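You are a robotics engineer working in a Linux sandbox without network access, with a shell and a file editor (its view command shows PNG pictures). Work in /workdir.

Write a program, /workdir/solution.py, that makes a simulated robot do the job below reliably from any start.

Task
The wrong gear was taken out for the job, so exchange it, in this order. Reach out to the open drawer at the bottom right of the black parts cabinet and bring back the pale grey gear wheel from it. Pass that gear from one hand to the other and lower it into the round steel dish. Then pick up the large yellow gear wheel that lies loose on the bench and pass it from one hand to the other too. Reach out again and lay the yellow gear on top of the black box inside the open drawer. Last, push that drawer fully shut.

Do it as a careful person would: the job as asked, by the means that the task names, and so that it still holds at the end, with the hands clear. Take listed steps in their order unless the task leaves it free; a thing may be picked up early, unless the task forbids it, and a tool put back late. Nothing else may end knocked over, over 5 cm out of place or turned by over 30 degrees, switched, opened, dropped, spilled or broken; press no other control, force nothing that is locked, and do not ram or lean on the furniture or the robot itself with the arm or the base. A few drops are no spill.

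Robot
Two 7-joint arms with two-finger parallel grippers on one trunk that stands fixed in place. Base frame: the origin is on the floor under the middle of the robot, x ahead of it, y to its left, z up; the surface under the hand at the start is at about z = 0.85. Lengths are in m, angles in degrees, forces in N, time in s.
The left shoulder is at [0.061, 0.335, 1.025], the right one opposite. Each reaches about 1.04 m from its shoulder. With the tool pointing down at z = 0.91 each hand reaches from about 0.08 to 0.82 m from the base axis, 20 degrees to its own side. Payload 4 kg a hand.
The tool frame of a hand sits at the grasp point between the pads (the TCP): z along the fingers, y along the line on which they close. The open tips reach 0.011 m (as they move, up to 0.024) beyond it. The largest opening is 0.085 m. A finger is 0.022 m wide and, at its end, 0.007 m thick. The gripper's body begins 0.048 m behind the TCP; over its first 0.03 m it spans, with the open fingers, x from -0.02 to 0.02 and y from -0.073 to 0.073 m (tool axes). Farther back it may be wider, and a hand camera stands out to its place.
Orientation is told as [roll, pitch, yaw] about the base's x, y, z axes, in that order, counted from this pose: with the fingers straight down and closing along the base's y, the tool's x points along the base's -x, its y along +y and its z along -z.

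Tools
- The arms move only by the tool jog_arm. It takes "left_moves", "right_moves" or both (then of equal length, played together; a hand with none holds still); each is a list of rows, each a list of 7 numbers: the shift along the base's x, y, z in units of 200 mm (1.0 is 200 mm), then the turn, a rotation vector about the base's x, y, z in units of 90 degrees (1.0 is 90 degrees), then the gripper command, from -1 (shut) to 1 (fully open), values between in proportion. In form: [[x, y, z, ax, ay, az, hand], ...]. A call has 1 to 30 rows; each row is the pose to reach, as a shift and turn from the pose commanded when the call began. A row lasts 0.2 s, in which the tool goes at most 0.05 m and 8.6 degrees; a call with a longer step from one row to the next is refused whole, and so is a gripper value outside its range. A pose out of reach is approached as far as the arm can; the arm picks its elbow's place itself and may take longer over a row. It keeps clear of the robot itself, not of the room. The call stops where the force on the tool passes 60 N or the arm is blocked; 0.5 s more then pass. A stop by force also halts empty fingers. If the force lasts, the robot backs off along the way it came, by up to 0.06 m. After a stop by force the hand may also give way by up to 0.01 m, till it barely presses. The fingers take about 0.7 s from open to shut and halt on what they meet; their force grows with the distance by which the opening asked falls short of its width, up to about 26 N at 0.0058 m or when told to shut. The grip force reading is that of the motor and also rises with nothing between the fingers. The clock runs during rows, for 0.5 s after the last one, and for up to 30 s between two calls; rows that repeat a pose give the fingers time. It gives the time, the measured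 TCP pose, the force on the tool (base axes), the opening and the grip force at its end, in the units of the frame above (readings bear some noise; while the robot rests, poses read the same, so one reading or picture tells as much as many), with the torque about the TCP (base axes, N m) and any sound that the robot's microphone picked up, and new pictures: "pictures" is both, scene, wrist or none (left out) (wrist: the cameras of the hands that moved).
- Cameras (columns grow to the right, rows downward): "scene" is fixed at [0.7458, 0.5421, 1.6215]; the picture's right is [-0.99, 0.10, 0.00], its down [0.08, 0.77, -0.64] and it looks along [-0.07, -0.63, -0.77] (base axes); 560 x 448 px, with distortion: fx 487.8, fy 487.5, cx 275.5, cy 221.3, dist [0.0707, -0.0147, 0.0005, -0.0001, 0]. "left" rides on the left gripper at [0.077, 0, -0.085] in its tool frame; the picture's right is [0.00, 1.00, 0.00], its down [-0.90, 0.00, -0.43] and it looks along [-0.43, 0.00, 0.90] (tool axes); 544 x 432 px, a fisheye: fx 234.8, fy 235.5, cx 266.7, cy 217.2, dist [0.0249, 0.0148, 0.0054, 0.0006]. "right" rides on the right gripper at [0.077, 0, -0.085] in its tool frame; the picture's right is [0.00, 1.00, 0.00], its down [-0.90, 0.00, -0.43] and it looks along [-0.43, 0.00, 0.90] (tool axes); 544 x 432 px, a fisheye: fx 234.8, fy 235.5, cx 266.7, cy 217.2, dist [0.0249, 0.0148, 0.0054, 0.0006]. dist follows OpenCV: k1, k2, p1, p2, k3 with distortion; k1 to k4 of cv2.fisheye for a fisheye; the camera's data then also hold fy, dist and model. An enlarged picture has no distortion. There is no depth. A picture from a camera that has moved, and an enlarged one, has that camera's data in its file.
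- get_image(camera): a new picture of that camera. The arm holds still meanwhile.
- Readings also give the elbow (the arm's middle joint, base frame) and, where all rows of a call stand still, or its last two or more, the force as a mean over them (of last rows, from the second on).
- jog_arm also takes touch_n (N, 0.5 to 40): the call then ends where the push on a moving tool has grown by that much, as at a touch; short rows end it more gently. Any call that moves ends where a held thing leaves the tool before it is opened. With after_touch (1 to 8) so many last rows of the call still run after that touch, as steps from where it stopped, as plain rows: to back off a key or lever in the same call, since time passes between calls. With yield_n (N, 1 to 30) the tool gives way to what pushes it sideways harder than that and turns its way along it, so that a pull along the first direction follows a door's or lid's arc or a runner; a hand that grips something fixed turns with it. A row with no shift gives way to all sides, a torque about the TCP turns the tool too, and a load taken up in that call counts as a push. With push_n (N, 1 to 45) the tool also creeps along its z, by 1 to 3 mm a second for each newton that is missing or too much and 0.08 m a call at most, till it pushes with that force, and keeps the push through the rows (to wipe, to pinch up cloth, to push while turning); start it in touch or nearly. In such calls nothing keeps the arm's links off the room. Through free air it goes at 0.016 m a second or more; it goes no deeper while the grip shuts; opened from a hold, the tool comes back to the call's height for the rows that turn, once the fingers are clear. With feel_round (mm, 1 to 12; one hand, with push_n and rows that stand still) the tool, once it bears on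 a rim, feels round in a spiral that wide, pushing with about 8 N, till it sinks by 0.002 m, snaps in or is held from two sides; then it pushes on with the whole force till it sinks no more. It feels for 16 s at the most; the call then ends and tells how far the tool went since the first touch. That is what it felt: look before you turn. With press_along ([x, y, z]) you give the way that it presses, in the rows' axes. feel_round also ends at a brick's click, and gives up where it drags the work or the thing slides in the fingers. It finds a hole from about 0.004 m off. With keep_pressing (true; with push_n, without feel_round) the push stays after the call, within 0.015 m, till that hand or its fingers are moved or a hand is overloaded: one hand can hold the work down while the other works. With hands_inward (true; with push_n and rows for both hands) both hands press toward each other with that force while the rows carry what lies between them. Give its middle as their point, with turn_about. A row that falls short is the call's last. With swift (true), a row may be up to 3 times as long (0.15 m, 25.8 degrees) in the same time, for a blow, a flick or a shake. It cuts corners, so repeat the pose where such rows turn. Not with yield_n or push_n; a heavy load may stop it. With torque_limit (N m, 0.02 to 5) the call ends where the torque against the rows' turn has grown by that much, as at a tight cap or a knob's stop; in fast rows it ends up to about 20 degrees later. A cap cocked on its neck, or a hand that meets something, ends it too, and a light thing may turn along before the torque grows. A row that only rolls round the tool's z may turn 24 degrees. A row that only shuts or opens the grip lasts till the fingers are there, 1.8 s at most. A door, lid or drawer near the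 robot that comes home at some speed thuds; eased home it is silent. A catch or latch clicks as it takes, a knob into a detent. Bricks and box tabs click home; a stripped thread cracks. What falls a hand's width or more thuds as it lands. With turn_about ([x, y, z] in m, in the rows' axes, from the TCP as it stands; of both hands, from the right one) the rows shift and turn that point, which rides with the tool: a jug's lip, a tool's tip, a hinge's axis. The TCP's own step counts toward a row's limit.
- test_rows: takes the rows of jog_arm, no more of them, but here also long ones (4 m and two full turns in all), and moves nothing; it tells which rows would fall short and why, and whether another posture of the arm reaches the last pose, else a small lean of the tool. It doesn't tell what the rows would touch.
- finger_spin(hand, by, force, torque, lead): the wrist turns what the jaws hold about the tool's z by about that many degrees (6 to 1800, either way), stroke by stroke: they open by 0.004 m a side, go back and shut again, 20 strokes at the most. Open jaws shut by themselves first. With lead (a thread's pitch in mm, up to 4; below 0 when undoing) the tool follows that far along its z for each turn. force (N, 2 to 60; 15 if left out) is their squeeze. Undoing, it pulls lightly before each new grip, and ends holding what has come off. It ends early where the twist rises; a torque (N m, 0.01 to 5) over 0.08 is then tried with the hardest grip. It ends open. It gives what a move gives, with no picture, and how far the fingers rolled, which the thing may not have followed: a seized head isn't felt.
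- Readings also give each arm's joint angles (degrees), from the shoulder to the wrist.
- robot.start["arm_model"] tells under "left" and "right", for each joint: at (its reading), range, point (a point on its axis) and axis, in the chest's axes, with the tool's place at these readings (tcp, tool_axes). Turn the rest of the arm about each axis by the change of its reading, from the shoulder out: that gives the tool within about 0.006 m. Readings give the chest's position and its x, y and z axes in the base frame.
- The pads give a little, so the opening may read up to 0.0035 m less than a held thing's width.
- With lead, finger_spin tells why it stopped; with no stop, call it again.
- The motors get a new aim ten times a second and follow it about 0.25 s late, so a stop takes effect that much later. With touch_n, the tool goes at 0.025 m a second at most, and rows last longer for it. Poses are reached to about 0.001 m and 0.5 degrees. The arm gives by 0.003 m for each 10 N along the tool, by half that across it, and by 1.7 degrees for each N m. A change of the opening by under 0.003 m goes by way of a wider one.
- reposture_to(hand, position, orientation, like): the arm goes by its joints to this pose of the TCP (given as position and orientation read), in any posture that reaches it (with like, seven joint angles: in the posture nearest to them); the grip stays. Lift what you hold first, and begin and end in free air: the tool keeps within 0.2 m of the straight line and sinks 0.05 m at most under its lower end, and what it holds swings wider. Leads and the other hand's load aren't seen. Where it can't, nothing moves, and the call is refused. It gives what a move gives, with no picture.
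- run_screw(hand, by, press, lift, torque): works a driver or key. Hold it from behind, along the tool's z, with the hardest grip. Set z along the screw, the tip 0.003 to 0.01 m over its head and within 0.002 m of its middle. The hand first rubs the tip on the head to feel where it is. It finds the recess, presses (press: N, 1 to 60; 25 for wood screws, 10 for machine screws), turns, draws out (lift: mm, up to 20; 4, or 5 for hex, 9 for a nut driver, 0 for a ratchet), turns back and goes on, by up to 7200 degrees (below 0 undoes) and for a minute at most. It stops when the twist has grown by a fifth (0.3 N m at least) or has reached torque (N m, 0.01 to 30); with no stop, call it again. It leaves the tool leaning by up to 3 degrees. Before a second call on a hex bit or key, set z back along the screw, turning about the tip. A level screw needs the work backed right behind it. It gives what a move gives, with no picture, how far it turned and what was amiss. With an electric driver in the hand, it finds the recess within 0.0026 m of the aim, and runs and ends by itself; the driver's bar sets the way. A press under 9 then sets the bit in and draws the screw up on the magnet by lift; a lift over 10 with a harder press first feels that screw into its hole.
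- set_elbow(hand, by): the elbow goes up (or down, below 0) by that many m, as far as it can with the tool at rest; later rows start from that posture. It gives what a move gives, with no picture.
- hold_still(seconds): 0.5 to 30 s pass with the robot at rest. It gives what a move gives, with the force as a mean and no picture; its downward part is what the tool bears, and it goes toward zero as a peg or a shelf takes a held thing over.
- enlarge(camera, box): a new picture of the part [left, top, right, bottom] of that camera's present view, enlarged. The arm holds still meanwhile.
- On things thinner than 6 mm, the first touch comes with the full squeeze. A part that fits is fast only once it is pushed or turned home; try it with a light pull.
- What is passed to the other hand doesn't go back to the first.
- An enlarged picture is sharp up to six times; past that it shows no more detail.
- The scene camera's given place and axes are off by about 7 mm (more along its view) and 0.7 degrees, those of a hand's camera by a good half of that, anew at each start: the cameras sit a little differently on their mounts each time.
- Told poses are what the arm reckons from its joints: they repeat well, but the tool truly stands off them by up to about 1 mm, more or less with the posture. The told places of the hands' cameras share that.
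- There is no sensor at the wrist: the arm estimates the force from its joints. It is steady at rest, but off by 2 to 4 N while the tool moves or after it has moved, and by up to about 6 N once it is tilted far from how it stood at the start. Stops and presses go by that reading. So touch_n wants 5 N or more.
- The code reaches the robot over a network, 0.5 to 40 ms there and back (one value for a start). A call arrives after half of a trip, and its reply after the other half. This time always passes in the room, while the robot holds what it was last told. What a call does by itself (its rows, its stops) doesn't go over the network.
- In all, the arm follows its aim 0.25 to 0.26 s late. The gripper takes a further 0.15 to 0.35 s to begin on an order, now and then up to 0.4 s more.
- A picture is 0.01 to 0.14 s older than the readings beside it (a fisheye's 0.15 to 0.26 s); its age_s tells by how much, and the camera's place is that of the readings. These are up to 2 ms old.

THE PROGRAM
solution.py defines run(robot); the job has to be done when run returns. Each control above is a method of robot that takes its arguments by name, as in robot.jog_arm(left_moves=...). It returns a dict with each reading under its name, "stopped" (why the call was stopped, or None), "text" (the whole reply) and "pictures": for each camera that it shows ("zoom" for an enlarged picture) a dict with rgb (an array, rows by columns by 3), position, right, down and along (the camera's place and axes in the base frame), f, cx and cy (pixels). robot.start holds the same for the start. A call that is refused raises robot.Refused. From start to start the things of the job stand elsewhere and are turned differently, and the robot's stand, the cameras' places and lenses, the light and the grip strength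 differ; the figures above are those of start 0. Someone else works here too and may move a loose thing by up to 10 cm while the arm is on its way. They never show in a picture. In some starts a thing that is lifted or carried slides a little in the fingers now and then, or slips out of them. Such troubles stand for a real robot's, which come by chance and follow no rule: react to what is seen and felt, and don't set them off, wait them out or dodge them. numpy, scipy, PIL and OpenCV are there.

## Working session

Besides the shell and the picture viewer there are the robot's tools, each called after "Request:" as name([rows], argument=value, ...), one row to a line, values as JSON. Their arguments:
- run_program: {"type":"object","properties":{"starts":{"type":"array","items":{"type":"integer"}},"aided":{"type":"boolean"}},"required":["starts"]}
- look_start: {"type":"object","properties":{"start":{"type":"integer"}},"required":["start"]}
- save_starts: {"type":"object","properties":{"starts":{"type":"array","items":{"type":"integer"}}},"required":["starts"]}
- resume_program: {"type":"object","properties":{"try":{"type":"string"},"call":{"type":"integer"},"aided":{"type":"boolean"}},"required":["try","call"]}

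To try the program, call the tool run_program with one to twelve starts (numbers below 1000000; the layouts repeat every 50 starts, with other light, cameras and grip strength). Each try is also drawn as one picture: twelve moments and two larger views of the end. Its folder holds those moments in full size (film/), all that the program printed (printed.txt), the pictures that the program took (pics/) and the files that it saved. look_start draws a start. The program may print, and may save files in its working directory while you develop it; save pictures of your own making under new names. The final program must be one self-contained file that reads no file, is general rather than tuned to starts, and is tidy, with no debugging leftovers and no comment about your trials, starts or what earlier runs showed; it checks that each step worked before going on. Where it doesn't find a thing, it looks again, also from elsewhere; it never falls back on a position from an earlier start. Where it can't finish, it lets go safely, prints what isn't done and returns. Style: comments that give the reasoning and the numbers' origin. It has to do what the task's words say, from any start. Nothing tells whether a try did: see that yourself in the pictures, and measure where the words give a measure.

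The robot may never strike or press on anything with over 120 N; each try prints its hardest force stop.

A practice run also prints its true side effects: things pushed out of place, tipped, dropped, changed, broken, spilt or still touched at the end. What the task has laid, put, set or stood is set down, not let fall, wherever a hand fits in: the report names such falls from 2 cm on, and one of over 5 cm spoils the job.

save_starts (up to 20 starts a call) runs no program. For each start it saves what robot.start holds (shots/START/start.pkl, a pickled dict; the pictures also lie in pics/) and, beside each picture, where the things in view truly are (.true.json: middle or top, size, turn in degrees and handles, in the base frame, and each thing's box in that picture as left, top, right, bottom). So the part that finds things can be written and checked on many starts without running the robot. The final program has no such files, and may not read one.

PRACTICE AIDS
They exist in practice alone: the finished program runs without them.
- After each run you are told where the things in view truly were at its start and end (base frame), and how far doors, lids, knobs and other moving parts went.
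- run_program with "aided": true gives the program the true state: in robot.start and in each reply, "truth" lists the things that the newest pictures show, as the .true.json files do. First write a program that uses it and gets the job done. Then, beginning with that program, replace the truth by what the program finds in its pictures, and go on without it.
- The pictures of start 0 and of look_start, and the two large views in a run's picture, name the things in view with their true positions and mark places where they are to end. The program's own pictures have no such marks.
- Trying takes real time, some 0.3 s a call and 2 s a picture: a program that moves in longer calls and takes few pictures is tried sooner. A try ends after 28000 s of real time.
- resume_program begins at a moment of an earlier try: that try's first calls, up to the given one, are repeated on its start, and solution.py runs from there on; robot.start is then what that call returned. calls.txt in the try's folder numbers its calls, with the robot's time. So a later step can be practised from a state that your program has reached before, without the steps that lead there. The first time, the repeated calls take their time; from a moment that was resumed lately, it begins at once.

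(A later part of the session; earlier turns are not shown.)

```bash
cd /workdir && cat dev/p4_task.py
```

```text
# ------------------------------------------------------------------- the job

class Job:
    def __init__(self, robot):
        readings = dict(robot.start)
        self.arms = [Arm(robot, name, readings) for name in ("right", "left")]
        self.layout = Layout()
        self.scene = Camera(robot, self.layout)
        self.eyes = {arm: Camera(robot, self.layout, arm) for arm in self.arms}
        self.before = None              # the scene camera's view before anything is moved
        self.undone = ["grey gear into the dish", "yellow gear on to the box", "drawer shut"]

    def do(self):
        self.get_ready()
        self.deliver(GREY)
        self.undone.pop(0)
        self.deliver(YELLOW)
        self.undone.pop(0)
        self.shut_drawer()
        self.undone.pop(0)

    def other(self, arm):
        return self.arms[arm is self.arms[0]]

    def rise(self, arm):
        """Take a low hand straight up out of the dish or the drawer, then back to where long moves begin."""
        if arm.pose[2, 3] < BENCH + HOVER + 0.015:
            arm.jog(raised(arm.pose, CLOSE), 0.015)
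            arm.jog(raised(hovering(arm.aim), -CLOSE - 0.02))

    def park(self, arm):
        """Back beside its own shoulder: clear of the work, and of the scene camera's view even from behind."""
        self.rise(arm)
        pose = frame([0.25, 0.56 * arm.side, BENCH + 0.21], tool_axes(0, 10))
        if np.linalg.norm(arm.pose[:3, 3] - pose[:3, 3]) > 0.01:
            arm.travel(pose)

    # -------------------------------------------------------------- looking

    def lookouts(self, arm):
        """Poses from which a hand's camera overlooks the bench on its own side and in the middle."""
        return [frame([x, y * arm.side, BENCH + 0.25], tool_axes(0, lean))
                for x, y, lean in ((0.5, 0.2, 25), (0.6, 0.03, 45), (0.4, 0.03, 5), (0.6, 0.3, 45))]

    def get_ready(self):
        """Set both hand cameras right, then find the box and the dish."""
        for arm in self.arms:           # apart first, since each hand is about to turn half round
            arm.go(shifted(arm.aim, (0, 0.3 * arm.side - arm.aim[1, 3], 0)))
        for arm in self.arms:
            for pose in self.lookouts(arm):     # the dark fingers need the pale bench behind them
                arm.travel(pose)
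                if self.eyes[arm].calibrate():
                    break
            self.park(arm)

        def box_in_view(eye):           # a dark oblong may be anything; the box is the one under the grey gear
            gear = eye.search(SHAPE_OF[GREY])
            return gear and eye.inspect(BOX, np.r_[gear.place[:2], BOX_TOP], 0.04)

        box = self.look_round(box_in_view)
        if not box:
            raise Trouble("the grey gear on its box is nowhere to be seen")
        self.note(BOX, box)
        # The scene camera errs by up to 5 cm at this distance, a hand's by a tenth of that.
        rough = self.scene.inspect(BOX, box.place, 0.07)
        if rough:
            self.scene.align(rough.place, box.place)
        self.before = self.scene.whole()
        self.note(DISH, self.find(DISH))

    def look_round(self, look):
        """What look(camera) first finds with the camera of a free hand, tried from several places."""
        for turn_no, arm in itertools.product(range(4), self.arms):
            if not arm.holding:
                arm.travel(self.lookouts(arm)[turn_no])
                found = look(self.eyes[arm])
                self.park(arm)
                if found:
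                    return found
        return None

    def find(self, shape):
        """Look everywhere for the dish or a gear: with the scene camera, then with the hands'."""
        sighting = self.scene.search(shape)
        if not sighting:
            # A gear that fell may stand on its rim or lean on something. It shows as a change in the scene.
            changes = [] if shape is DISH else self.scene.changes(self.before)
            sighting = (self.scene.first_of(shape, changes, any_tilt=True)
                        or self.look_round(lambda eye: eye.first_of(shape, changes, any_tilt=True) or eye.search(shape)))
        if not sighting:
            raise Trouble(f"the {shape.name} is nowhere to be seen")
        return sighting

    def note(self, shape, sighting):
        """Keep the place of the dish or the box."""
        if sighting and shape is DISH:
            self.layout.dish = np.r_[sighting.place[:2], DISH_FLOOR]
        elif sighting and shape is BOX:
            self.layout.drawer = frame(np.r_[sighting.place[:2], BOX_TOP], sighting.top[:3, :3])

    def home_in(self, arm, shape, sighting, plan):
        """Bring a hand to CLOSE over its work, looking twice on the way.

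        plan(sighting) makes the Stance. Gives the last Stance and Sighting, or
        None twice if the thing has left its place or isn't at rest.
        """
        eye, stance = self.eyes[arm], plan(sighting)
        if stance.pose is None:
            raise Trouble(f"the {arm.name} hand can't reach the {shape.name}")
        arm.travel(hovering(stance.pose))
        for neighbour, place in map(self.goal, (GREY, YELLOW)):     # the fingers may have to pass close by them
            if neighbour is not shape and apart(place, sighting.place) < 0.13:
                self.note(neighbour, eye.inspect(neighbour, place, 0.03))
        for spread, tolerance in ((0.055, 0.065), (0.012, 0.004)):
            before, sighting = sighting, eye.inspect(shape, sighting.place, spread, sighting.tilted)
            if sighting is None or apart(sighting.place, before.place) > tolerance:
                return None, None
            self.note(shape, sighting)
            stance = plan(sighting)
            if stance.pose is None:
                return None, None
            if shape is not BOX:        # from close by the hand and its gear hide the box
                arm.go(raised(stance.pose, CLOSE))
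        return stance, sighting

    # ------------------------------------------------------------- planning

    def goal(self, gear):
        """The shape of the thing on which a gear is to lie, and the spot on it."""
        return (DISH, self.layout.dish) if gear is GREY else (BOX, self.layout.drawer[:3, 3])

    def picking(self, arm, gear, sighting, **choice):
        """How a hand best picks the gear up."""
        if sighting.tilted:
            return self.layout.straddle(arm, gear, sighting)
        return self.layout.stance(arm, gear, sighting.place, lambda lean: tip_grip(gear, lean, sighting.gap), **choice)

    def taking(self, arm, gear, flip):
        """How a hand best lays the gear down, with the grip that it has to take for that."""
        # Face to face the pads can go past the disc; 4 mm is the hub, which is below in the dish.
        beyond = HUB_HEIGHT if gear is GREY else 0.002
        return self.layout.stance(arm, gear, self.goal(gear)[1],
                                  lambda lean: tip_grip(gear, lean, beyond) if flip else side_grip(gear))

    # ------------------------------------------------------------- handling

    def deliver(self, gear):
        """Pick a gear up, pass it over and lay it in its place; after a mishap, go on from where it lies."""
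        taker = None                    # once it is passed, only this hand touches it, as long as it can reach it
        for _ in range(12):
            try:
                sighting = self.find(SHAPE_OF[gear])
                if taker and self.picking(taker, gear, sighting).pose is None:
                    taker = None
                if sighting.tilted:     # first it is laid flat
                    arm = taker or min(self.arms, key=lambda arm: self.picking(arm, gear, sighting).cost)
                    self.pick(arm, gear, sighting)
                    self.put_aside(arm)
                elif taker:
                    self.fetch_again(taker, gear, sighting)
                else:
                    taker = self.fetch_and_pass(gear, sighting)
                if taker and taker.holding:
                    self.park(self.other(taker))
                    self.lay_down(taker)
                    self.park(taker)
                    return
            except Lost as mishap:
                print(f"Looking again: {mishap}.")
            self.free_hands()
        raise Trouble(f"the {gear.name} keeps getting away")

    def fetch_and_pass(self, gear, sighting):
        """Gives the hand that has the gear in the end, or None if it was only brought nearer."""
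        # A hand that leans by over 44 degrees leaves no room for a second one at its side.
        leans = range(0, 45 if gear is YELLOW else 59, 2)
        picks = {arm: self.picking(arm, gear, sighting, leans=leans).cost for arm in self.arms}
        lays = {arm: self.taking(arm, gear, gear is GREY or not sighting.hub_up).cost for arm in self.arms}
        least = min(picks.values()) + min(lays.values())
        if least == np.inf:
            raise Trouble(f"the {gear.name} or its place is out of reach")
        giver = min(self.arms, key=lambda arm: picks[arm] + lays[self.other(arm)])
        if picks[giver] + lays[self.other(giver)] > least + 100:
            # One arm alone reaches both places well. It puts the gear where the other can pick it up.
            self.pick(min(picks, key=picks.get), gear, sighting)
            return None
        hub_up = self.pick(giver, gear, sighting, leans=leans)
        return self.hand_over(giver, flip=gear is GREY or not hub_up)

    def fetch_again(self, arm, gear, sighting):
        """Pick up a gear that fell after its pass; a yellow one that fell hub down is turned over instead."""
        if gear is GREY or sighting.hub_up:
            hub_up = self.pick(arm, gear, sighting, liked=self.taking(arm, gear, True).lean or 0)
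            if gear is YELLOW and not hub_up:
                self.put_aside(arm)
            return
        # The wrist nears the bench at 62 degrees of lean, the camera at 46 the other way. That turns
        # the gear 18 degrees past upright, where 11 are enough for it to settle on its other face.
        steep = self.picking(arm, gear, sighting, leans=[62]).cost < 80
        hub_up = self.pick(arm, gear, sighting, **({"leans": [62]} if steep else {}))
        self.put_aside(arm, **({"leans": [-46], "headings": range(90, 271, 10)} if steep and not hub_up else {}))

    def pick(self, arm, gear, sighting, **choice):
        """Take a gear from where it lies; says whether its hub is up."""
        arm.grip(gear.diameter + 0.02)
        stance, sighting = self.home_in(arm, SHAPE_OF[gear], sighting,
                                        lambda seen: self.picking(arm, gear, seen, **choice))
        if stance is None:
            raise Lost(f"the {gear.name} has moved")
        arm.opening = gear.diameter + FINGER_PLAY
        arm.go(raised(stance.pose, 0.02), 0.012)
        if not arm.jog(raised(stance.pose, 0.003), 0.005, touch_n=12):
            raise Lost(f"the fingers met something over the {gear.name}")
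        arm.settle(raised(stance.pose, 0.003))
        # The disc is thin, so the tips feel for the surface. They stand further out
        # once shut on the gear, and then are to be 0.3 mm off it.
        arm.jog(raised(arm.aim, -0.008), 0.002, touch_n=8)
        swing = (tip_reach(gear.diameter) - tip_reach(arm.opening)) * -stance.pose[2, 2]
        arm.jog(raised(stance.pose, arm.pose[2, 3] - stance.pose[2, 3] + swing + 0.0003))
        arm.grip(0)
        if not arm.spans(gear):
            raise Lost(f"the fingers missed the {gear.name}")
        arm.holding, arm.hold = gear, stance.grip
        arm.go(raised(stance.pose, CLOSE), 0.015)
        arm.go(hovering(stance.pose))
        self.eyes[arm].measure_hold()
        return sighting.hub_up

    def hand_over(self, giver, flip):
        """Pass the held gear to the other hand, which closes across the giver's fingers; gives that hand."""
        taker, gear = self.other(giver), giver.holding
        grip = self.taking(taker, gear, flip).grip
        if grip is None:
            raise Trouble(f"the {taker.name} hand can't reach the place for the {gear.name}")
        takes = [frame(axes=turn(UP, quarter) @ turn([1, 0, 0], 180 * flip)) @ np.linalg.inv(grip)
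                 for quarter in (90, -90)]
        _, meeting, take = min(((*self.layout.meeting(giver, taker, take), take) for take in takes),
                               key=lambda option: option[0])
        if meeting is None:
            raise Trouble("the hands can't meet")

        def short_by(gap):
            return meeting @ shifted(take, -gap * (UP if flip else take[:3, 2]))

        taker.grip(gear.diameter + 0.022)
        giver.travel(meeting @ np.linalg.inv(giver.hold))
        taker.travel(short_by(0.08))
        for _ in range(3):
            taker.go(short_by(0.045))
            self.eyes[giver].measure_hold()
            meeting = giver.pose @ giver.hold
            taker.go(short_by(0.03))
            taker.go(short_by(0), 0.006)
            taker.settle(short_by(0))
            taker.grip(0)
            if taker.spans(gear):
                break
            taker.grip(gear.diameter + 0.022)
        else:
            taker.go(short_by(0.08))
            raise Lost(f"the {taker.name} hand gets no hold of the {gear.name}")
        giver.holding = None
        giver.grip(gear.diameter + 0.016)
        passed = taker.spans(gear)
        giver.go(shifted(giver.aim, 0.06 * meeting[:3, 2]), 0.015)
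        if not passed:
            raise Lost(f"the {gear.name} fell as the {giver.name} hand let go")
        taker.holding, taker.hold = gear, grip
        return taker

    def lay_down(self, arm):
        """Lower the held gear into the dish or on to the box, and see that it lies there."""
        eye, gear = self.eyes[arm], arm.holding

        def plan(_):
            eye.measure_hold()
            return self.layout.stance(arm, gear, self.goal(gear)[1], lambda lean: arm.hold)

        for _ in range(4):
            shape, spot = self.goal(gear)
            stance, _ = self.home_in(arm, shape, Sighting(spot), plan)
            if stance and self.lower(arm, stance.pose):
                break
            self.rise(arm)
            sighting = eye.search(shape) or self.scene.search(shape)
            if sighting is None:        # free both cameras for a wider look
                self.free_hands()
                self.note(shape, self.find(shape))
                raise Lost(f"the {shape.name} had moved out of sight")
            self.note(shape, sighting)
        else:
            raise Trouble(f"the way down to the {shape.name} isn't free")
        spot = self.goal(gear)[1]
        seen = eye.inspect(SHAPE_OF[gear], spot, 0.03)
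        # 20 mm off the middle a gear still lies flat on the dish's floor, and well inside the box's edge.
        if (seen is None or apart(seen.place, spot) > 0.02 or abs(seen.place[2] - spot[2]) > 0.005
                or gear is YELLOW and not seen.hub_up):
            raise Lost(f"the {gear.name} doesn't lie well at the {shape.name}")

    def lower(self, arm, pose):
        """Go down till the gear or a fingertip touches, let go and draw back; not if something is in the way."""
        opening = arm.width + 0.009
        arm.go(raised(pose, CLOSE))
        if not arm.jog(raised(pose, 0.007), 0.005, touch_n=12):
            return False
        arm.holding = None
        arm.jog(raised(arm.aim, -0.011), 0.002, touch_n=8)
        arm.jog(arm.pose)               # takes the push off
        arm.grip(opening)
        arm.go(raised(pose, CLOSE), 0.012)
        arm.go(hovering(pose))
        return True

    def put_aside(self, arm, **choice):
        """Set the held gear down on bare bench."""
        self.rise(arm)
        stance = self.layout.stance(arm, arm.holding, self.layout.bare_spot(), lambda lean: arm.hold, **choice)
        if stance.pose is None:
            raise Trouble(f"the {arm.name} hand finds no way to set the {arm.holding.name} down")
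        arm.travel(hovering(stance.pose))
        if not self.lower(arm, stance.pose):
            arm.holding = None          # it rests on something already
            arm.grip(arm.width + 0.009)

    def free_hands(self):
        """Empty, open and park both hands, the empty one first."""
        for arm in sorted(self.arms, key=lambda arm: arm.holding is not None):
            try:
                if arm.holding:
                    self.put_aside(arm)
            except Lost as mishap:
                print(f"Meanwhile {mishap}.")
            if arm.opening == 0:
                arm.grip(max(arm.width + 0.009, 0.04))
            self.park(arm)

    # --------------------------------------------------------------- drawer

    def shut_drawer(self):
        """Push the drawer's front with the shut fingertips till it goes no further."""
        arm = self.arms[int(self.layout.drawer[1, 3] > 0)]
        drawer = self.layout.drawer
        axes = drawer[:3, :3] @ tool_axes(0, 58)

        def pushed(way, up=0.0):
            """The pose in which the tips' front edge has pushed the drawer by `way`."""
            return frame(into(drawer, (DRAWER_FRONT + way, 0, up)) - axes @ (PAD_HALF, 0, tip_reach(0)), axes)

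        def reached(pose):
            return (pose[:3, 3] - pushed(0)[:3, 3]) @ drawer[:3, 0]

        arm.grip(0)
        arm.travel(pushed(-0.06, 0.06))
        arm.go(pushed(-0.03), 0.02)
        arm.jog(pushed(DRAWER_TRAVEL - 0.005), 0.005, touch_n=10)
        # The cabinet stands loose and slides from about 10 N on, so the last bit goes in
        # small steps. The tips fall behind their aim by 1 mm for each 3 N; the drawer runs
        # with under 2 N, so 2 mm behind is its stop.
        way = reached(arm.aim)
        while way - reached(arm.pose) < 0.002 and way < DRAWER_TRAVEL + 0.02:
            way += 0.001
            arm.jog(pushed(way))
        travel = reached(arm.pose)
        arm.go(pushed(travel - 0.03), 0.015)
        arm.go(pushed(-0.03, 0.10))
        self.park(arm)
        if abs(travel - DRAWER_TRAVEL) > 0.008:
            raise Trouble(f"the drawer stopped after {travel:.3f} m")


def run(robot):
    job = Job(robot)
    try:
        job.do()
        print("The gears are exchanged and the drawer is shut.")
    except (Trouble, robot.Refused) as trouble:
        print(f"Stopped: {trouble}. Not done: {'; '.join(job.undone)}.")
        try:
            job.free_hands()
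        except (Trouble, robot.Refused) as further:
            print(f"The hands aren't parked: {further}.")
```

```bash
cd /workdir && cat dev/p9_log.py dev/f_rim.py; cat runs/020_start61/printed.txt | tail -20; cut -c1-170 runs/020_start61/trace.txt | sed 's/np\.//g; s/float64//' | tail -70
```

```text
# ---- development logging only
import pickle, traceback, os
LOG, TRACE = [], []
class Spy:
    def __init__(self, robot): self._r = robot; self.truth = robot.start.get('truth'); self.clock=0; self.n=0
    def __getattr__(self, k):
        v = getattr(self._r, k)
        if k in ('start', 'Refused'): return v
        def call(**kw):
            try: r = v(**kw)
            except self._r.Refused as e: tr('REFUSED', k, str(e)[:300]); raise
            self.n+=1; self.clock=r.get('clock',self.clock)
            if r.get('truth'): self.truth = r['truth']
            if r.get('stopped'): tr('stopped', k, str(r['stopped'])[:90])
            if r.get('sound'): tr('sound', r['sound'])
            return r
        return call
def tr(*a):
    TRACE.append(f"{SPY.clock:6.1f} #{SPY.n} " + ' '.join(str(x) for x in a))
def true_of(shape):
    key = {'steel dish': ('dish', .104), 'black box': ('project', .092), 'grey gear': ('gear wheel', .048), 'yellow gear': ('gear wheel', .034)}[shape.name]
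    c = [t for t in SPY.truth or [] if key[0] in t['name'] and 'size' in t and abs(max(t['size']) - key[1]) < .005]
    return c[0] if c else None
def mm(x): return np.round(np.array(x) * 1000, 1).tolist()
_pin = pinpoint
def pinpoint(view, shape, planes, spread, tilting=False):
    s, p = _pin(view, shape, planes, spread, tilting)
    if p is None: tr('  pin- rejected', shape.name); return s, p
    hub = view.support(placed(p, shape.marks), 1.).mean() if len(shape.marks) else 0
    LOG.append(dict(free=np.packbits(view.free), rgb=view.rgb, focal=view.focal, centre=view.centre, pose=view.pose, shape=shape.name, planes=planes, spread=spread, tilting=tilting, support=s, found=p, truth=true_of(shape), clock=SPY.clock))
    t = true_of(shape)
    tr(f'  pin{len(LOG)-1}', shape.name, f'{s:.2f} hub {hub:.2f} z {p[2,3]:.4f}', t and (t['centre'], t['tilt']))
    return s, p
def wrap(cls, name, after=None):
    f = getattr(cls, name)
    def g(self, *a, **k):
        if after is None: tr(name, *[getattr(x, 'name', '') for x in a])
        r = f(self, *a, **k)
        if after: after(self, a, r)
        return r
    setattr(cls, name, g)
def a_ins(c, a, r):
    t = true_of(a[0])
    tr(' inspect', c.name, r and (r.place.round(4).tolist(), round(np.degrees(np.arctan2(r.top[1,0], r.top[0,0])), 1) if a[0] is BOX else r.hub_up, round(slant(r.top[:3,2]))), 'err', r and t and mm(r.place[:2] - t['centre'][:2]))
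_mh = Camera.measure_hold
def measure_hold(c):
    h = c.arm.hold; _mh(c); r = c.arm.hold; d = np.linalg.inv(h) @ r; t = true_of(SHAPE_OF[c.arm.holding])
    tr(' grip', c.name, 'UNSEEN' if h is r else 'moved', mm(d[:3, 3]), np.degrees(np.arcsin(d[:2, 2])).round(1).tolist(), 'w', c.arm.width, 'err', t and mm((c.arm.pose @ r)[:3, 3] - t['centre']))
Camera.measure_hold = measure_hold
def a_home(j, a, r):
    r = r[0]
    if r: tr(' stance', a[0].name, f'cost {r.cost:.0f} lean {r.lean} head {np.degrees(np.arctan2(r.pose[0,1], -r.pose[1,1])):.0f} stretch {a[0].stretch(r.pose):.3f}')
wrap(Camera, 'inspect', a_ins); wrap(Camera, 'calibrate', lambda c, a, r: tr(' calibrate', r, mm(c.lens[:3, 3])))
wrap(Job, 'home_in', a_home)
_print = print
def print(*a): tr('PRINT', *a); _print(*a)
wrap(Arm, 'grip', lambda s, a, r: tr(' fingers', s.name, a, s.width, 'lag', mm(s.pose[:3, 3] - s.aim[:3, 3]), s.pose[:3, 3].round(4).tolist()))
for n in ('find', 'pick', 'hand_over', 'lay_down', 'free_hands', 'put_aside', 'shut_drawer'): wrap(Job, n)
wrap(Camera, 'search')
_jog = Arm.jog
def jog(self, goal, step=.035, **k):
    r = _jog(self, goal, step, **k)
    if k or self.opening == 0 and not self.holding and self.width < .003: tr('  jog', self.name, k, r, 'miss', mm(self.pose[:3, 3] - goal[:3, 3]), self.readings[self.name + '_contact_force'])
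    return r
Arm.jog = jog
_run = run
def run(robot):
    global SPY
    SPY = Spy(robot)
    try: _run(SPY)
    except Exception: tr(traceback.format_exc()); raise
    finally:
        pickle.dump(LOG, open('log.pkl', 'wb')); open('trace.txt', 'w').write('\n'.join(TRACE) + '\n')

# dev: each gear is first stood on its rim
_fp = Job.fetch_and_pass; DONE = set()
def fetch_and_pass(self, gear, sighting):
    if gear.name in DONE: return _fp(self, gear, sighting)
    arm = min(self.arms, key=lambda arm: self.picking(arm, gear, sighting, leans=[48]).cost)
    self.pick(arm, gear, sighting, leans=[48]); DONE.add(gear.name)
    lean = -round(90 - np.degrees(np.arcsin(arm.hold[0, 2])))
    self.put_aside(arm, leans=[lean], headings=[180 - 40 * arm.side] if gear is GREY else [180 - 70 * arm.side])
Job.fetch_and_pass = fetch_and_pass
Stopped: the grey gear is nowhere to be seen. Not done: grey gear into the dish; yellow gear on to the box; drawer shut.
 603.4 #383   pin- rejected grey gear
 603.4 #383  inspect right None err None
 609.1 #384  inspect right None err None
 609.1 #384 search grey gear
 611.3 #388   pin113 grey gear 0.15 hub 0.91 z 0.8372 ([0.485, -0.078, 0.874], 90)
 611.3 #388  inspect right None err None
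 612.5 #390   pin114 grey gear 0.04 hub 0.62 z 0.9066 ([0.485, -0.078, 0.874], 90)
 612.5 #390  inspect right None err None
 613.7 #392   pin115 grey gear 0.06 hub 0.11 z 0.9149 ([0.485, -0.078, 0.874], 90)
 613.7 #392  inspect right None err None
 614.9 #394   pin116 grey gear 0.07 hub 0.16 z 0.8620 ([0.485, -0.078, 0.874], 90)
 614.9 #394  inspect right None err None
 616.1 #396   pin117 grey gear 0.04 hub 0.11 z 0.9086 ([0.485, -0.078, 0.874], 90)
 616.1 #396  inspect right None err None
 617.3 #398   pin- rejected grey gear
 617.3 #398  inspect right None err None
 618.5 #400   pin118 grey gear 0.07 hub 0.07 z 0.8488 ([0.485, -0.078, 0.874], 90)
 618.5 #400  inspect right None err None
 619.7 #402   pin119 grey gear 0.04 hub 0.38 z 0.8888 ([0.485, -0.078, 0.874], 90)
 619.7 #402  inspect right None err None
 621.0 #404   pin- rejected grey gear
 621.0 #404  inspect right None err None
 622.2 #406   pin120 grey gear 0.04 hub 0.04 z 0.8710 ([0.485, -0.078, 0.874], 90)
 622.2 #406  inspect right None err None
 623.5 #408   pin121 grey gear 0.01 hub 0.63 z 0.8517 ([0.485, -0.078, 0.874], 90)
 623.5 #408  inspect right None err None
 624.7 #410   pin122 grey gear 0.17 hub 0.26 z 0.9139 ([0.485, -0.078, 0.874], 90)
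 624.7 #410  inspect right None err None
 638.7 #416   pin123 grey gear 0.13 hub 0.42 z 0.8716 ([0.485, -0.078, 0.874], 90)
 638.7 #416  inspect left None err None
 644.2 #418   pin- rejected grey gear
 644.2 #418  inspect left None err None
 645.8 #420   pin- rejected grey gear
 645.8 #420  inspect left None err None
 647.3 #422   pin- rejected grey gear
 647.3 #422  inspect left None err None
 652.4 #424   pin124 grey gear 0.12 hub 0.20 z 0.9074 ([0.485, -0.078, 0.874], 90)
 652.4 #424  inspect left None err None
 657.1 #426   pin125 grey gear 0.03 hub 0.37 z 0.8988 ([0.485, -0.078, 0.874], 90)
 657.1 #426  inspect left None err None
 662.2 #428   pin- rejected grey gear
 662.2 #428  inspect left None err None
 663.7 #429  inspect left None err None
 663.7 #429 search grey gear
 665.9 #433   pin126 grey gear 0.14 hub 0.15 z 0.8555 ([0.485, -0.078, 0.874], 90)
 665.9 #433  inspect left None err None
 667.0 #435   pin127 grey gear 0.08 hub 0.04 z 0.8991 ([0.485, -0.078, 0.874], 90)
 667.0 #435  inspect left None err None
 668.2 #437   pin128 grey gear 0.09 hub 0.11 z 0.8751 ([0.485, -0.078, 0.874], 90)
 668.2 #437  inspect left None err None
 669.5 #439   pin129 grey gear 0.06 hub 0.50 z 0.9099 ([0.485, -0.078, 0.874], 90)
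 669.5 #439  inspect left None err None
 670.7 #441   pin130 grey gear 0.07 hub 0.18 z 0.8602 ([0.485, -0.078, 0.874], 90)
 670.7 #441  inspect left None err None
 671.9 #443   pin131 grey gear 0.04 hub 0.17 z 0.8676 ([0.485, -0.078, 0.874], 90)
 671.9 #443  inspect left None err None
 673.0 #445   pin132 grey gear 0.05 hub 0.68 z 0.8530 ([0.485, -0.078, 0.874], 90)
 673.0 #445  inspect left None err None
 674.2 #447   pin133 grey gear 0.07 hub 0.12 z 0.9157 ([0.485, -0.078, 0.874], 90)
 674.2 #447  inspect left None err None
 675.4 #449   pin134 grey gear 0.09 hub 0.57 z 0.8978 ([0.485, -0.078, 0.874], 90)
 675.4 #449  inspect left None err None
 676.6 #451   pin135 grey gear 0.07 hub 0.12 z 0.8533 ([0.485, -0.078, 0.874], 90)
 676.6 #451  inspect left None err None
 677.8 #453   pin136 grey gear 0.07 hub 0.23 z 0.9020 ([0.485, -0.078, 0.874], 90)
 677.8 #453  inspect left None err None
 679.0 #455   pin137 grey gear 0.06 hub -0.04 z 0.9069 ([0.485, -0.078, 0.874], 90)
 679.0 #455  inspect left None err None
 685.6 #457 PRINT Stopped: the grey gear is nowhere to be seen. Not done: grey gear into the dish; yellow gear on to the box; drawer shut.
 685.6 #457 free_hands
```

```bash
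cd /workdir && cut -c1-150 runs/020_start62/trace.txt | sed 's/np\.//g; s/float64//' | head -70; ls runs/020_start62 runs/020_start62/film; cat showpin.py t11.py t12.py
```

```text
  17.2 #6  calibrate True [79.5, 0.3, -90.4]
  38.1 #12  calibrate True [74.8, -2.7, -86.4]
  52.3 #16 search grey gear
  54.5 #20   pin- rejected grey gear
  54.5 #20  inspect right None err None
  55.8 #22   pin- rejected grey gear
  55.8 #22  inspect right None err None
  57.0 #24   pin0 grey gear 0.10 hub -0.01 z 0.8432 ([0.923, 0.119, 0.903], 0)
  57.0 #24  inspect right None err None
  58.2 #26   pin- rejected grey gear
  58.2 #26  inspect right None err None
  59.4 #28   pin1 grey gear 0.11 hub 0.25 z 0.9017 ([0.923, 0.119, 0.903], 0)
  59.4 #28  inspect right None err None
  60.6 #30   pin2 grey gear 0.08 hub 0.01 z 0.8591 ([0.923, 0.119, 0.903], 0)
  60.6 #30  inspect right None err None
  61.8 #32   pin3 grey gear 0.07 hub 0.18 z 0.9059 ([0.923, 0.119, 0.903], 0)
  61.8 #32  inspect right None err None
  63.0 #34   pin4 grey gear 0.11 hub 0.36 z 0.8657 ([0.923, 0.119, 0.903], 0)
  63.0 #34  inspect right None err None
  64.3 #36   pin5 grey gear 0.07 hub 0.15 z 0.8986 ([0.923, 0.119, 0.903], 0)
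  64.3 #36  inspect right None err None
  65.5 #38   pin6 grey gear 0.09 hub 0.36 z 0.8583 ([0.923, 0.119, 0.903], 0)
  65.5 #38  inspect right None err None
  66.8 #40   pin7 grey gear 0.05 hub 0.12 z 0.9016 ([0.923, 0.119, 0.903], 0)
  66.8 #40  inspect right None err None
  68.0 #42   pin8 grey gear 0.06 hub 0.20 z 0.8583 ([0.923, 0.119, 0.903], 0)
  68.0 #42  inspect right None err None
  82.0 #46 search grey gear
  84.2 #50   pin9 grey gear 0.10 hub 0.14 z 0.8889 ([0.923, 0.119, 0.903], 0)
  84.2 #50  inspect left None err None
  85.4 #52   pin10 grey gear 0.07 hub 0.11 z 0.8384 ([0.923, 0.119, 0.903], 0)
  85.4 #52  inspect left None err None
  86.7 #54   pin11 grey gear 0.11 hub 0.14 z 0.8166 ([0.923, 0.119, 0.903], 0)
  86.7 #54  inspect left None err None
  87.9 #56   pin- rejected grey gear
  87.9 #56  inspect left None err None
  89.2 #58   pin12 grey gear 0.09 hub 0.45 z 0.9180 ([0.923, 0.119, 0.903], 0)
  89.2 #58  inspect left None err None
  90.4 #60   pin13 grey gear 0.13 hub 0.12 z 0.8977 ([0.923, 0.119, 0.903], 0)
  90.4 #60  inspect left None err None
  91.7 #62   pin14 grey gear 0.00 hub 0.00 z 0.9050 ([0.923, 0.119, 0.903], 0)
  91.7 #62  inspect left None err None
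  92.9 #64   pin15 grey gear 0.09 hub 0.18 z 0.8569 ([0.923, 0.119, 0.903], 0)
  92.9 #64  inspect left None err None
  94.2 #66   pin16 grey gear 0.13 hub 0.29 z 0.8292 ([0.923, 0.119, 0.903], 0)
  94.2 #66  inspect left None err None
  95.4 #68   pin- rejected grey gear
  95.4 #68  inspect left None err None
  96.7 #70   pin17 grey gear 0.00 hub 0.00 z 0.9050 ([0.923, 0.119, 0.903], 0)
  96.7 #70  inspect left None err None
  97.9 #72   pin18 grey gear 0.05 hub 0.69 z 0.8185 ([0.923, 0.119, 0.903], 0)
  97.9 #72  inspect left None err None
 115.5 #78 search grey gear
 117.7 #82   pin19 grey gear 0.70 hub 0.76 z 0.9099 ([0.923, 0.119, 0.903], 0)
 117.7 #82  inspect right ([0.9282, 0.1197, 0.898], True_, 0) err [5.2, 0.7]
 119.0 #84   pin20 black box 0.61 hub 0.00 z 0.8984 ([0.927, 0.121, 0.886], 0)
 119.0 #84  inspect right ([0.9313, 0.1212, 0.898], (-0.2), 0) err [4.3, 0.2]
 129.6 #89   pin21 black box 0.77 hub 0.00 z 0.8813 ([0.927, 0.121, 0.886], 0)
 129.6 #89  inspect scene ([0.9385, 0.1106, 0.898], (-0.0), 0) err [11.5, -10.4]
 129.6 #90 find steel dish
 129.6 #90 search steel dish
 129.6 #92   pin22 steel dish 0.96 hub 0.00 z 0.8894 ([0.606, 0.142, 0.867], 0)
 129.6 #92  inspect scene ([0.6083, 0.1444, 0.854], True, 0) err [2.3, 2.4]
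 129.6 #92 find grey gear
 129.6 #92 search grey gear
 129.6 #94   pin23 grey gear 0.85 hub 0.82 z 0.9144 ([0.923, 0.119, 0.903], 0)
 129.6 #94  inspect scene ([0.9267, 0.1201, 0.898], True_, 0) err [3.7, 1.1]
 129.6 #94 pick left grey gear 
 131.6 #95  fingers left (0.0678,) 0.0685 lag [0.2, -0.4, 0.0] [0.2502, 0.5596, 1.06]
 142.9 #101   pin24 black box 0.93 hub 0.00 z 0.8937 ([0.927, 0.121, 0.886], 0)
runs/020_start62:
calls.txt
film
film.png
log.pkl
pics
printed.txt
solution.py
trace.txt

runs/020_start62/film:
00_0s.png
01_45s.png
02_72s.png
03_108s.png
04_130s.png
05_177s.png
06_210s.png
07_303s.png
08_382s.png
09_533s.png
10_626s.png
11_730s.png
from dv import *
import sys
def load(r): return pickle.load(open(f'runs/{r}/log.pkl','rb'))
def view_of(e):
    v=View(dict(rgb=e['rgb'],f=e['focal'][0],fy=e['focal'][1],cx=e['centre'][0],cy=e['centre'][1],right=[1,0,0],down=[0,1,0],along=[0,0,1],position=[0,0,0]),e['pose'])
    if 'free' in e: v.free=np.unpackbits(e['free'])[:v.free.size].reshape(v.free.shape)
    return v
SH={s.name:s for s in (DISH,BOX,*SHAPE_OF.values())}
if __name__=='__main__':
    it=[]
    for a in sys.argv[1:]:
        r,ks=a.split(':'); L=load(r)
        for k in (range(len(L)) if ks=='all' else map(int,ks.split(','))):
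            e=L[k]; v=view_of(e); im=draw(v,placed(e['found'],SH[e['shape']].top),gamma=.7)
            im[v.free==0,2]=120
            it.append((f"{k} {e['shape'][:6]} {e['support']:.2f}",im))
    sheet(it,'a.png',min(len(it),6 if len(it)>8 else 4),.55 if len(it)>8 else .75)
from showpin import *
from PIL import Image
def pic(f):
    j=json.load(open(f[:-4]+'.json')); j['rgb']=np.array(Image.open(f).convert('RGB')); return j
class Rb:
    def get_image(s,camera): return {'pictures':{'scene':s.p}}
rb=Rb(); rb.start={'pictures':{'scene':pic('runs/018_start68/pics/030_scene.png')}}; rb.p=pic('runs/018_start68/pics/087_scene.png')
c=Camera(rb,Layout()); print(np.array(c.changes(View(rb.start['pictures']['scene']))))
L=load('018_start68'); c0=np.array([.387,.059,.85])
for k in (14,16,25,32):
    v=view_of(L[k]); t=time.time()
    s,p=pinpoint(v,SHAPE_OF[GREY],slopes(v,SHAPE_OF[GREY],c0+(.01,-.02,0),.045),.005,True); print(k,round(s,2),p[:3,3],p[:3,2],round(time.time()-t,1))
st=pickle.load(open('shots/0/start.pkl','rb')); rb.start=st
arms=[Arm(rb,n,dict(st)) for n in ('right','left')]
lay=Layout(); lay.drawer=frame([.777,.02,BOX_TOP]); lay.dish=np.array([.44,.109,DISH_FLOOR])
for a in arms:
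    P=frame([0.25, 0.56 * a.side, BENCH + 0.21], tool_axes(0, 10)); print(a.posture(P).round()); a.aim=P
    for g in (GREY,YELLOW):
      for pos in ((.387,.059),(.7,-.2)):
        out=[]
        for tilt,h in [(90,-94),(90,0),(90,45),(90,180),(70,180),(70,90),(45,0),(45,180),(15,90)]:
            ax=turn(UP,h)@turn([0,1,0],tilt); t=time.time()
            s=lay.straddle(a,g,frame([*pos,BENCH+face_height(SHAPE_OF[g],ax)],ax))
            out.append('X' if s.pose is None else f'{s.cost:.0f}/{s.lean}/{1000*(into(s.pose,hand_points(g.diameter))[:,2].min()-BENCH):.0f}')
        print(a.name,g.name,pos,*out,round(time.time()-t,1))
from showpin import *
for r in ('019_start56','019_start60','019_start68'):
    L=load(r); seen=set()
    for k,e in enumerate(L):
        if len(e['planes'])!=40 or (r=='019_start60' and k>23): continue
        v=view_of(e); sh=SH[e['shape']]; ray=v.pose[:3,:3]@np.r_[(v.size/2-v.centre)/v.focal,1]; near=v.pose[:3,3]+ray*(BENCH+.007-v.pose[2,3])/ray[2]-.007*UP
        t=time.time(); s,p=pinpoint(v,sh,slopes(v,sh,near,.055 if k!=24 else .027),.005,True)
        print(r,k,e['shape'][:4],f"{e['support']:.2f} -> {s:.2f}",None if p is None else (p[:3,3],round(slant(p[:3,2]))),e['truth'] and (e['truth']['centre'],e['truth']['tilt']),round(time.time()-t,1))
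```

```bash
cd /workdir && for r in 020_start61 020_start62; do echo == $r; awk '/put_aside/{f=1} f' runs/$r/trace.txt | sed 's/np\.//g; s/float64//' | grep -v "inspect.*None err None" | cut -c1-110 | awk '!/pin-/' | head -42; ls runs/$r/pics | grep -v zoom | grep png | tr '\n' ' '; done
```

```text
== 020_start61
  91.1 #55 put_aside right
 111.7 #59   jog right {'touch_n': 12} True miss [0.5, -0.4, 0.0] [-0.5, -0.2, -1.1]
 113.6 #60 stopped jog_arm stopped in row 6 (right hand): the force on the tool changed by as much as was aske
 113.6 #60   jog right {'touch_n': 8} False miss [-0.4, -0.9, 5.5] [0.4, -0.3, -0.7]
 116.2 #62  fingers right (0.0562,) 0.056 lag [0.4, 0.6, -1.1] [0.4721, -0.0883, 0.8821]
 118.9 #64 free_hands
 128.1 #67 find grey gear
 128.1 #67 search grey gear
 128.1 #69   pin10 grey gear 0.18 hub 0.02 z 0.9041 ([0.485, -0.078, 0.874], 90)
 128.1 #70   pin11 grey gear 0.19 hub 0.02 z 0.8413 ([0.485, -0.078, 0.874], 90)
 128.1 #71   pin12 grey gear 0.08 hub 0.78 z 0.8441 ([0.485, -0.078, 0.874], 90)
 128.1 #72   pin13 grey gear 0.13 hub 0.29 z 0.8711 ([0.485, -0.078, 0.874], 90)
 128.1 #73   pin14 grey gear 0.06 hub 0.52 z 0.8669 ([0.485, -0.078, 0.874], 90)
 128.1 #74   pin15 grey gear 0.11 hub 0.41 z 0.9254 ([0.485, -0.078, 0.874], 90)
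 128.1 #75   pin16 grey gear 0.11 hub 0.38 z 0.9100 ([0.485, -0.078, 0.874], 90)
 128.1 #77   pin17 grey gear 0.05 hub 0.42 z 0.8991 ([0.485, -0.078, 0.874], 90)
 128.1 #78   pin18 grey gear 0.11 hub 0.39 z 0.9227 ([0.485, -0.078, 0.874], 90)
 128.1 #79   pin19 grey gear 0.17 hub 0.11 z 0.8642 ([0.485, -0.078, 0.874], 90)
 128.1 #80   pin20 grey gear 0.05 hub 0.17 z 0.8601 ([0.485, -0.078, 0.874], 90)
 128.1 #83   pin21 grey gear 0.21 hub 0.03 z 0.8368 ([0.485, -0.078, 0.874], 90)
 128.1 #87   pin22 grey gear 0.21 hub 0.16 z 0.8684 ([0.485, -0.078, 0.874], 90)
 182.8 #95   pin23 grey gear 0.21 hub 0.00 z 0.8602 ([0.485, -0.078, 0.874], 90)
 194.2 #100   pin24 grey gear 0.06 hub 0.09 z 0.8136 ([0.485, -0.078, 0.874], 90)
 211.7 #106   pin25 grey gear 0.06 hub 0.08 z 0.9170 ([0.485, -0.078, 0.874], 90)
 211.7 #106 search grey gear
 218.0 #110   pin26 grey gear 0.10 hub 0.90 z 0.8501 ([0.485, -0.078, 0.874], 90)
 219.2 #112   pin27 grey gear 0.30 hub -0.00 z 0.8697 ([0.485, -0.078, 0.874], 90)
 220.4 #114   pin28 grey gear 0.08 hub -0.01 z 0.9004 ([0.485, -0.078, 0.874], 90)
 222.9 #118   pin29 grey gear 0.06 hub 0.11 z 0.8672 ([0.485, -0.078, 0.874], 90)
 224.1 #120   pin30 grey gear 0.04 hub 0.35 z 0.9230 ([0.485, -0.078, 0.874], 90)
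 225.3 #122   pin31 grey gear 0.02 hub 0.16 z 0.8932 ([0.485, -0.078, 0.874], 90)
 226.5 #124   pin32 grey gear 0.05 hub 0.04 z 0.9049 ([0.485, -0.078, 0.874], 90)
 227.8 #126   pin33 grey gear 0.05 hub 0.10 z 0.8994 ([0.485, -0.078, 0.874], 90)
 229.0 #128   pin34 grey gear 0.01 hub 0.47 z 0.8285 ([0.485, -0.078, 0.874], 90)
 230.2 #130   pin35 grey gear 0.06 hub 0.42 z 0.8437 ([0.485, -0.078, 0.874], 90)
 231.4 #132   pin36 grey gear 0.06 hub 0.10 z 0.8703 ([0.485, -0.078, 0.874], 90)
 246.4 #138   pin37 grey gear 0.20 hub 0.26 z 0.9091 ([0.485, -0.078, 0.874], 90)
 251.9 #140   pin38 grey gear 0.34 hub 0.06 z 0.8734 ([0.485, -0.078, 0.874], 90)
 257.3 #142   pin39 grey gear 0.14 hub 0.02 z 0.8198 ([0.485, -0.078, 0.874], 90)
 269.6 #149   pin40 grey gear 0.04 hub 0.33 z 0.8466 ([0.485, -0.078, 0.874], 90)
 275.6 #151 search grey gear
 282.6 #155   pin41 grey gear 0.09 hub 0.07 z 0.9059 ([0.485, -0.078, 0.874], 90)
000_left.png 000_right.png 000_scene.png 025_right.png 036_scene.png 037_scene.png 039_scene.png 084_scene.png 097_scene.png 132_right.png 181_left.png 231_right.png 282_left.png 332_right.png 381_left.png 428_right.png 475_left.png == 020_start62
 159.5 #117 put_aside left
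 177.0 #121   jog left {'touch_n': 12} True miss [-0.1, -0.8, -0.1] [-0.3, 3.2, 1.8]
 178.8 #122   jog left {'touch_n': 8} True miss [0.5, -0.1, 3.2] [-0.2, 2.8, 6.2]
 180.6 #124  fingers left (0.057,) 0.0577 lag [-0.2, 0.1, 0.0] [0.5452, 0.016, 0.8813]
 183.1 #126 free_hands
 192.5 #129 find grey gear
 192.5 #129 search grey gear
 192.5 #131   pin28 grey gear 0.17 hub 0.03 z 0.8533 ([0.557, 0.003, 0.874], 90)
 192.5 #132   pin29 grey gear 0.07 hub 0.07 z 0.9287 ([0.557, 0.003, 0.874], 90)
 192.5 #133   pin30 grey gear 0.08 hub 0.61 z 0.9151 ([0.557, 0.003, 0.874], 90)
 192.5 #134   pin31 grey gear 0.08 hub 0.17 z 0.8508 ([0.557, 0.003, 0.874], 90)
 192.5 #135   pin32 grey gear 0.06 hub 0.12 z 0.9293 ([0.557, 0.003, 0.874], 90)
 192.5 #136   pin33 grey gear 0.03 hub 0.48 z 0.9297 ([0.557, 0.003, 0.874], 90)
 192.5 #137   pin34 grey gear 0.02 hub 0.45 z 0.8586 ([0.557, 0.003, 0.874], 90)
 192.5 #138   pin35 grey gear 0.03 hub 0.40 z 0.8690 ([0.557, 0.003, 0.874], 90)
 192.5 #139   pin36 grey gear 0.04 hub 0.15 z 0.8650 ([0.557, 0.003, 0.874], 90)
 192.5 #140   pin37 grey gear 0.09 hub 0.12 z 0.8966 ([0.557, 0.003, 0.874], 90)
 192.5 #141   pin38 grey gear 0.07 hub 0.17 z 0.9019 ([0.557, 0.003, 0.874], 90)
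 192.5 #142   pin39 grey gear 0.06 hub 0.13 z 0.9135 ([0.557, 0.003, 0.874], 90)
 192.5 #145   pin40 grey gear 0.18 hub -0.29 z 0.8818 ([0.557, 0.003, 0.874], 90)
 192.5 #146   pin41 grey gear 0.07 hub 0.15 z 0.9126 ([0.557, 0.003, 0.874], 90)
 192.5 #150   pin42 grey gear 0.08 hub 0.04 z 0.9216 ([0.557, 0.003, 0.874], 90)
 242.1 #155   pin43 grey gear 0.06 hub 0.09 z 0.8874 ([0.557, 0.003, 0.874], 90)
 248.2 #157   pin44 grey gear 0.02 hub -0.02 z 0.8766 ([0.557, 0.003, 0.874], 90)
 254.1 #159   pin45 grey gear 0.10 hub 0.07 z 0.9351 ([0.557, 0.003, 0.874], 90)
 259.8 #161   pin46 grey gear 0.04 hub 0.05 z 0.8426 ([0.557, 0.003, 0.874], 90)
 264.8 #163   pin47 grey gear 0.19 hub 0.18 z 0.9256 ([0.557, 0.003, 0.874], 90)
 276.5 #167   pin48 grey gear 0.05 hub 0.06 z 0.8522 ([0.557, 0.003, 0.874], 90)
 282.8 #169 search grey gear
 285.8 #173   pin49 grey gear -0.01 hub 0.84 z 0.8663 ([0.557, 0.003, 0.874], 90)
 287.1 #175   pin50 grey gear 0.11 hub 0.06 z 0.9140 ([0.557, 0.003, 0.874], 90)
 288.3 #177   pin51 grey gear 0.05 hub 0.20 z 0.8968 ([0.557, 0.003, 0.874], 90)
 289.6 #179   pin52 grey gear 0.12 hub 0.24 z 0.9036 ([0.557, 0.003, 0.874], 90)
 290.8 #181   pin53 grey gear 0.08 hub 0.12 z 0.8481 ([0.557, 0.003, 0.874], 90)
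 292.1 #183   pin54 grey gear 0.07 hub 0.38 z 0.8570 ([0.557, 0.003, 0.874], 90)
 293.3 #185   pin55 grey gear 0.05 hub 0.48 z 0.9007 ([0.557, 0.003, 0.874], 90)
 294.6 #187   pin56 grey gear 0.11 hub 0.13 z 0.8669 ([0.557, 0.003, 0.874], 90)
 295.9 #189   pin57 grey gear 0.06 hub 0.13 z 0.9126 ([0.557, 0.003, 0.874], 90)
 297.1 #191   pin58 grey gear 0.09 hub 0.41 z 0.9143 ([0.557, 0.003, 0.874], 90)
 298.4 #193   pin59 grey gear 0.04 hub 0.14 z 0.8147 ([0.557, 0.003, 0.874], 90)
 299.7 #195   pin60 grey gear 0.10 hub 0.41 z 0.8377 ([0.557, 0.003, 0.874], 90)
 314.8 #201   pin61 grey gear 0.10 hub 0.24 z 0.8290 ([0.557, 0.003, 0.874], 90)
000_left.png 000_right.png 000_scene.png 025_right.png 059_left.png 097_right.png 108_scene.png 109_scene.png 111_scene.png 154_scene.png 167_scene.png 200_right.png 251_left.png 295_right.png 341_left.png 393_right.png 444_left.png 489_right.png 530_left.png 
```

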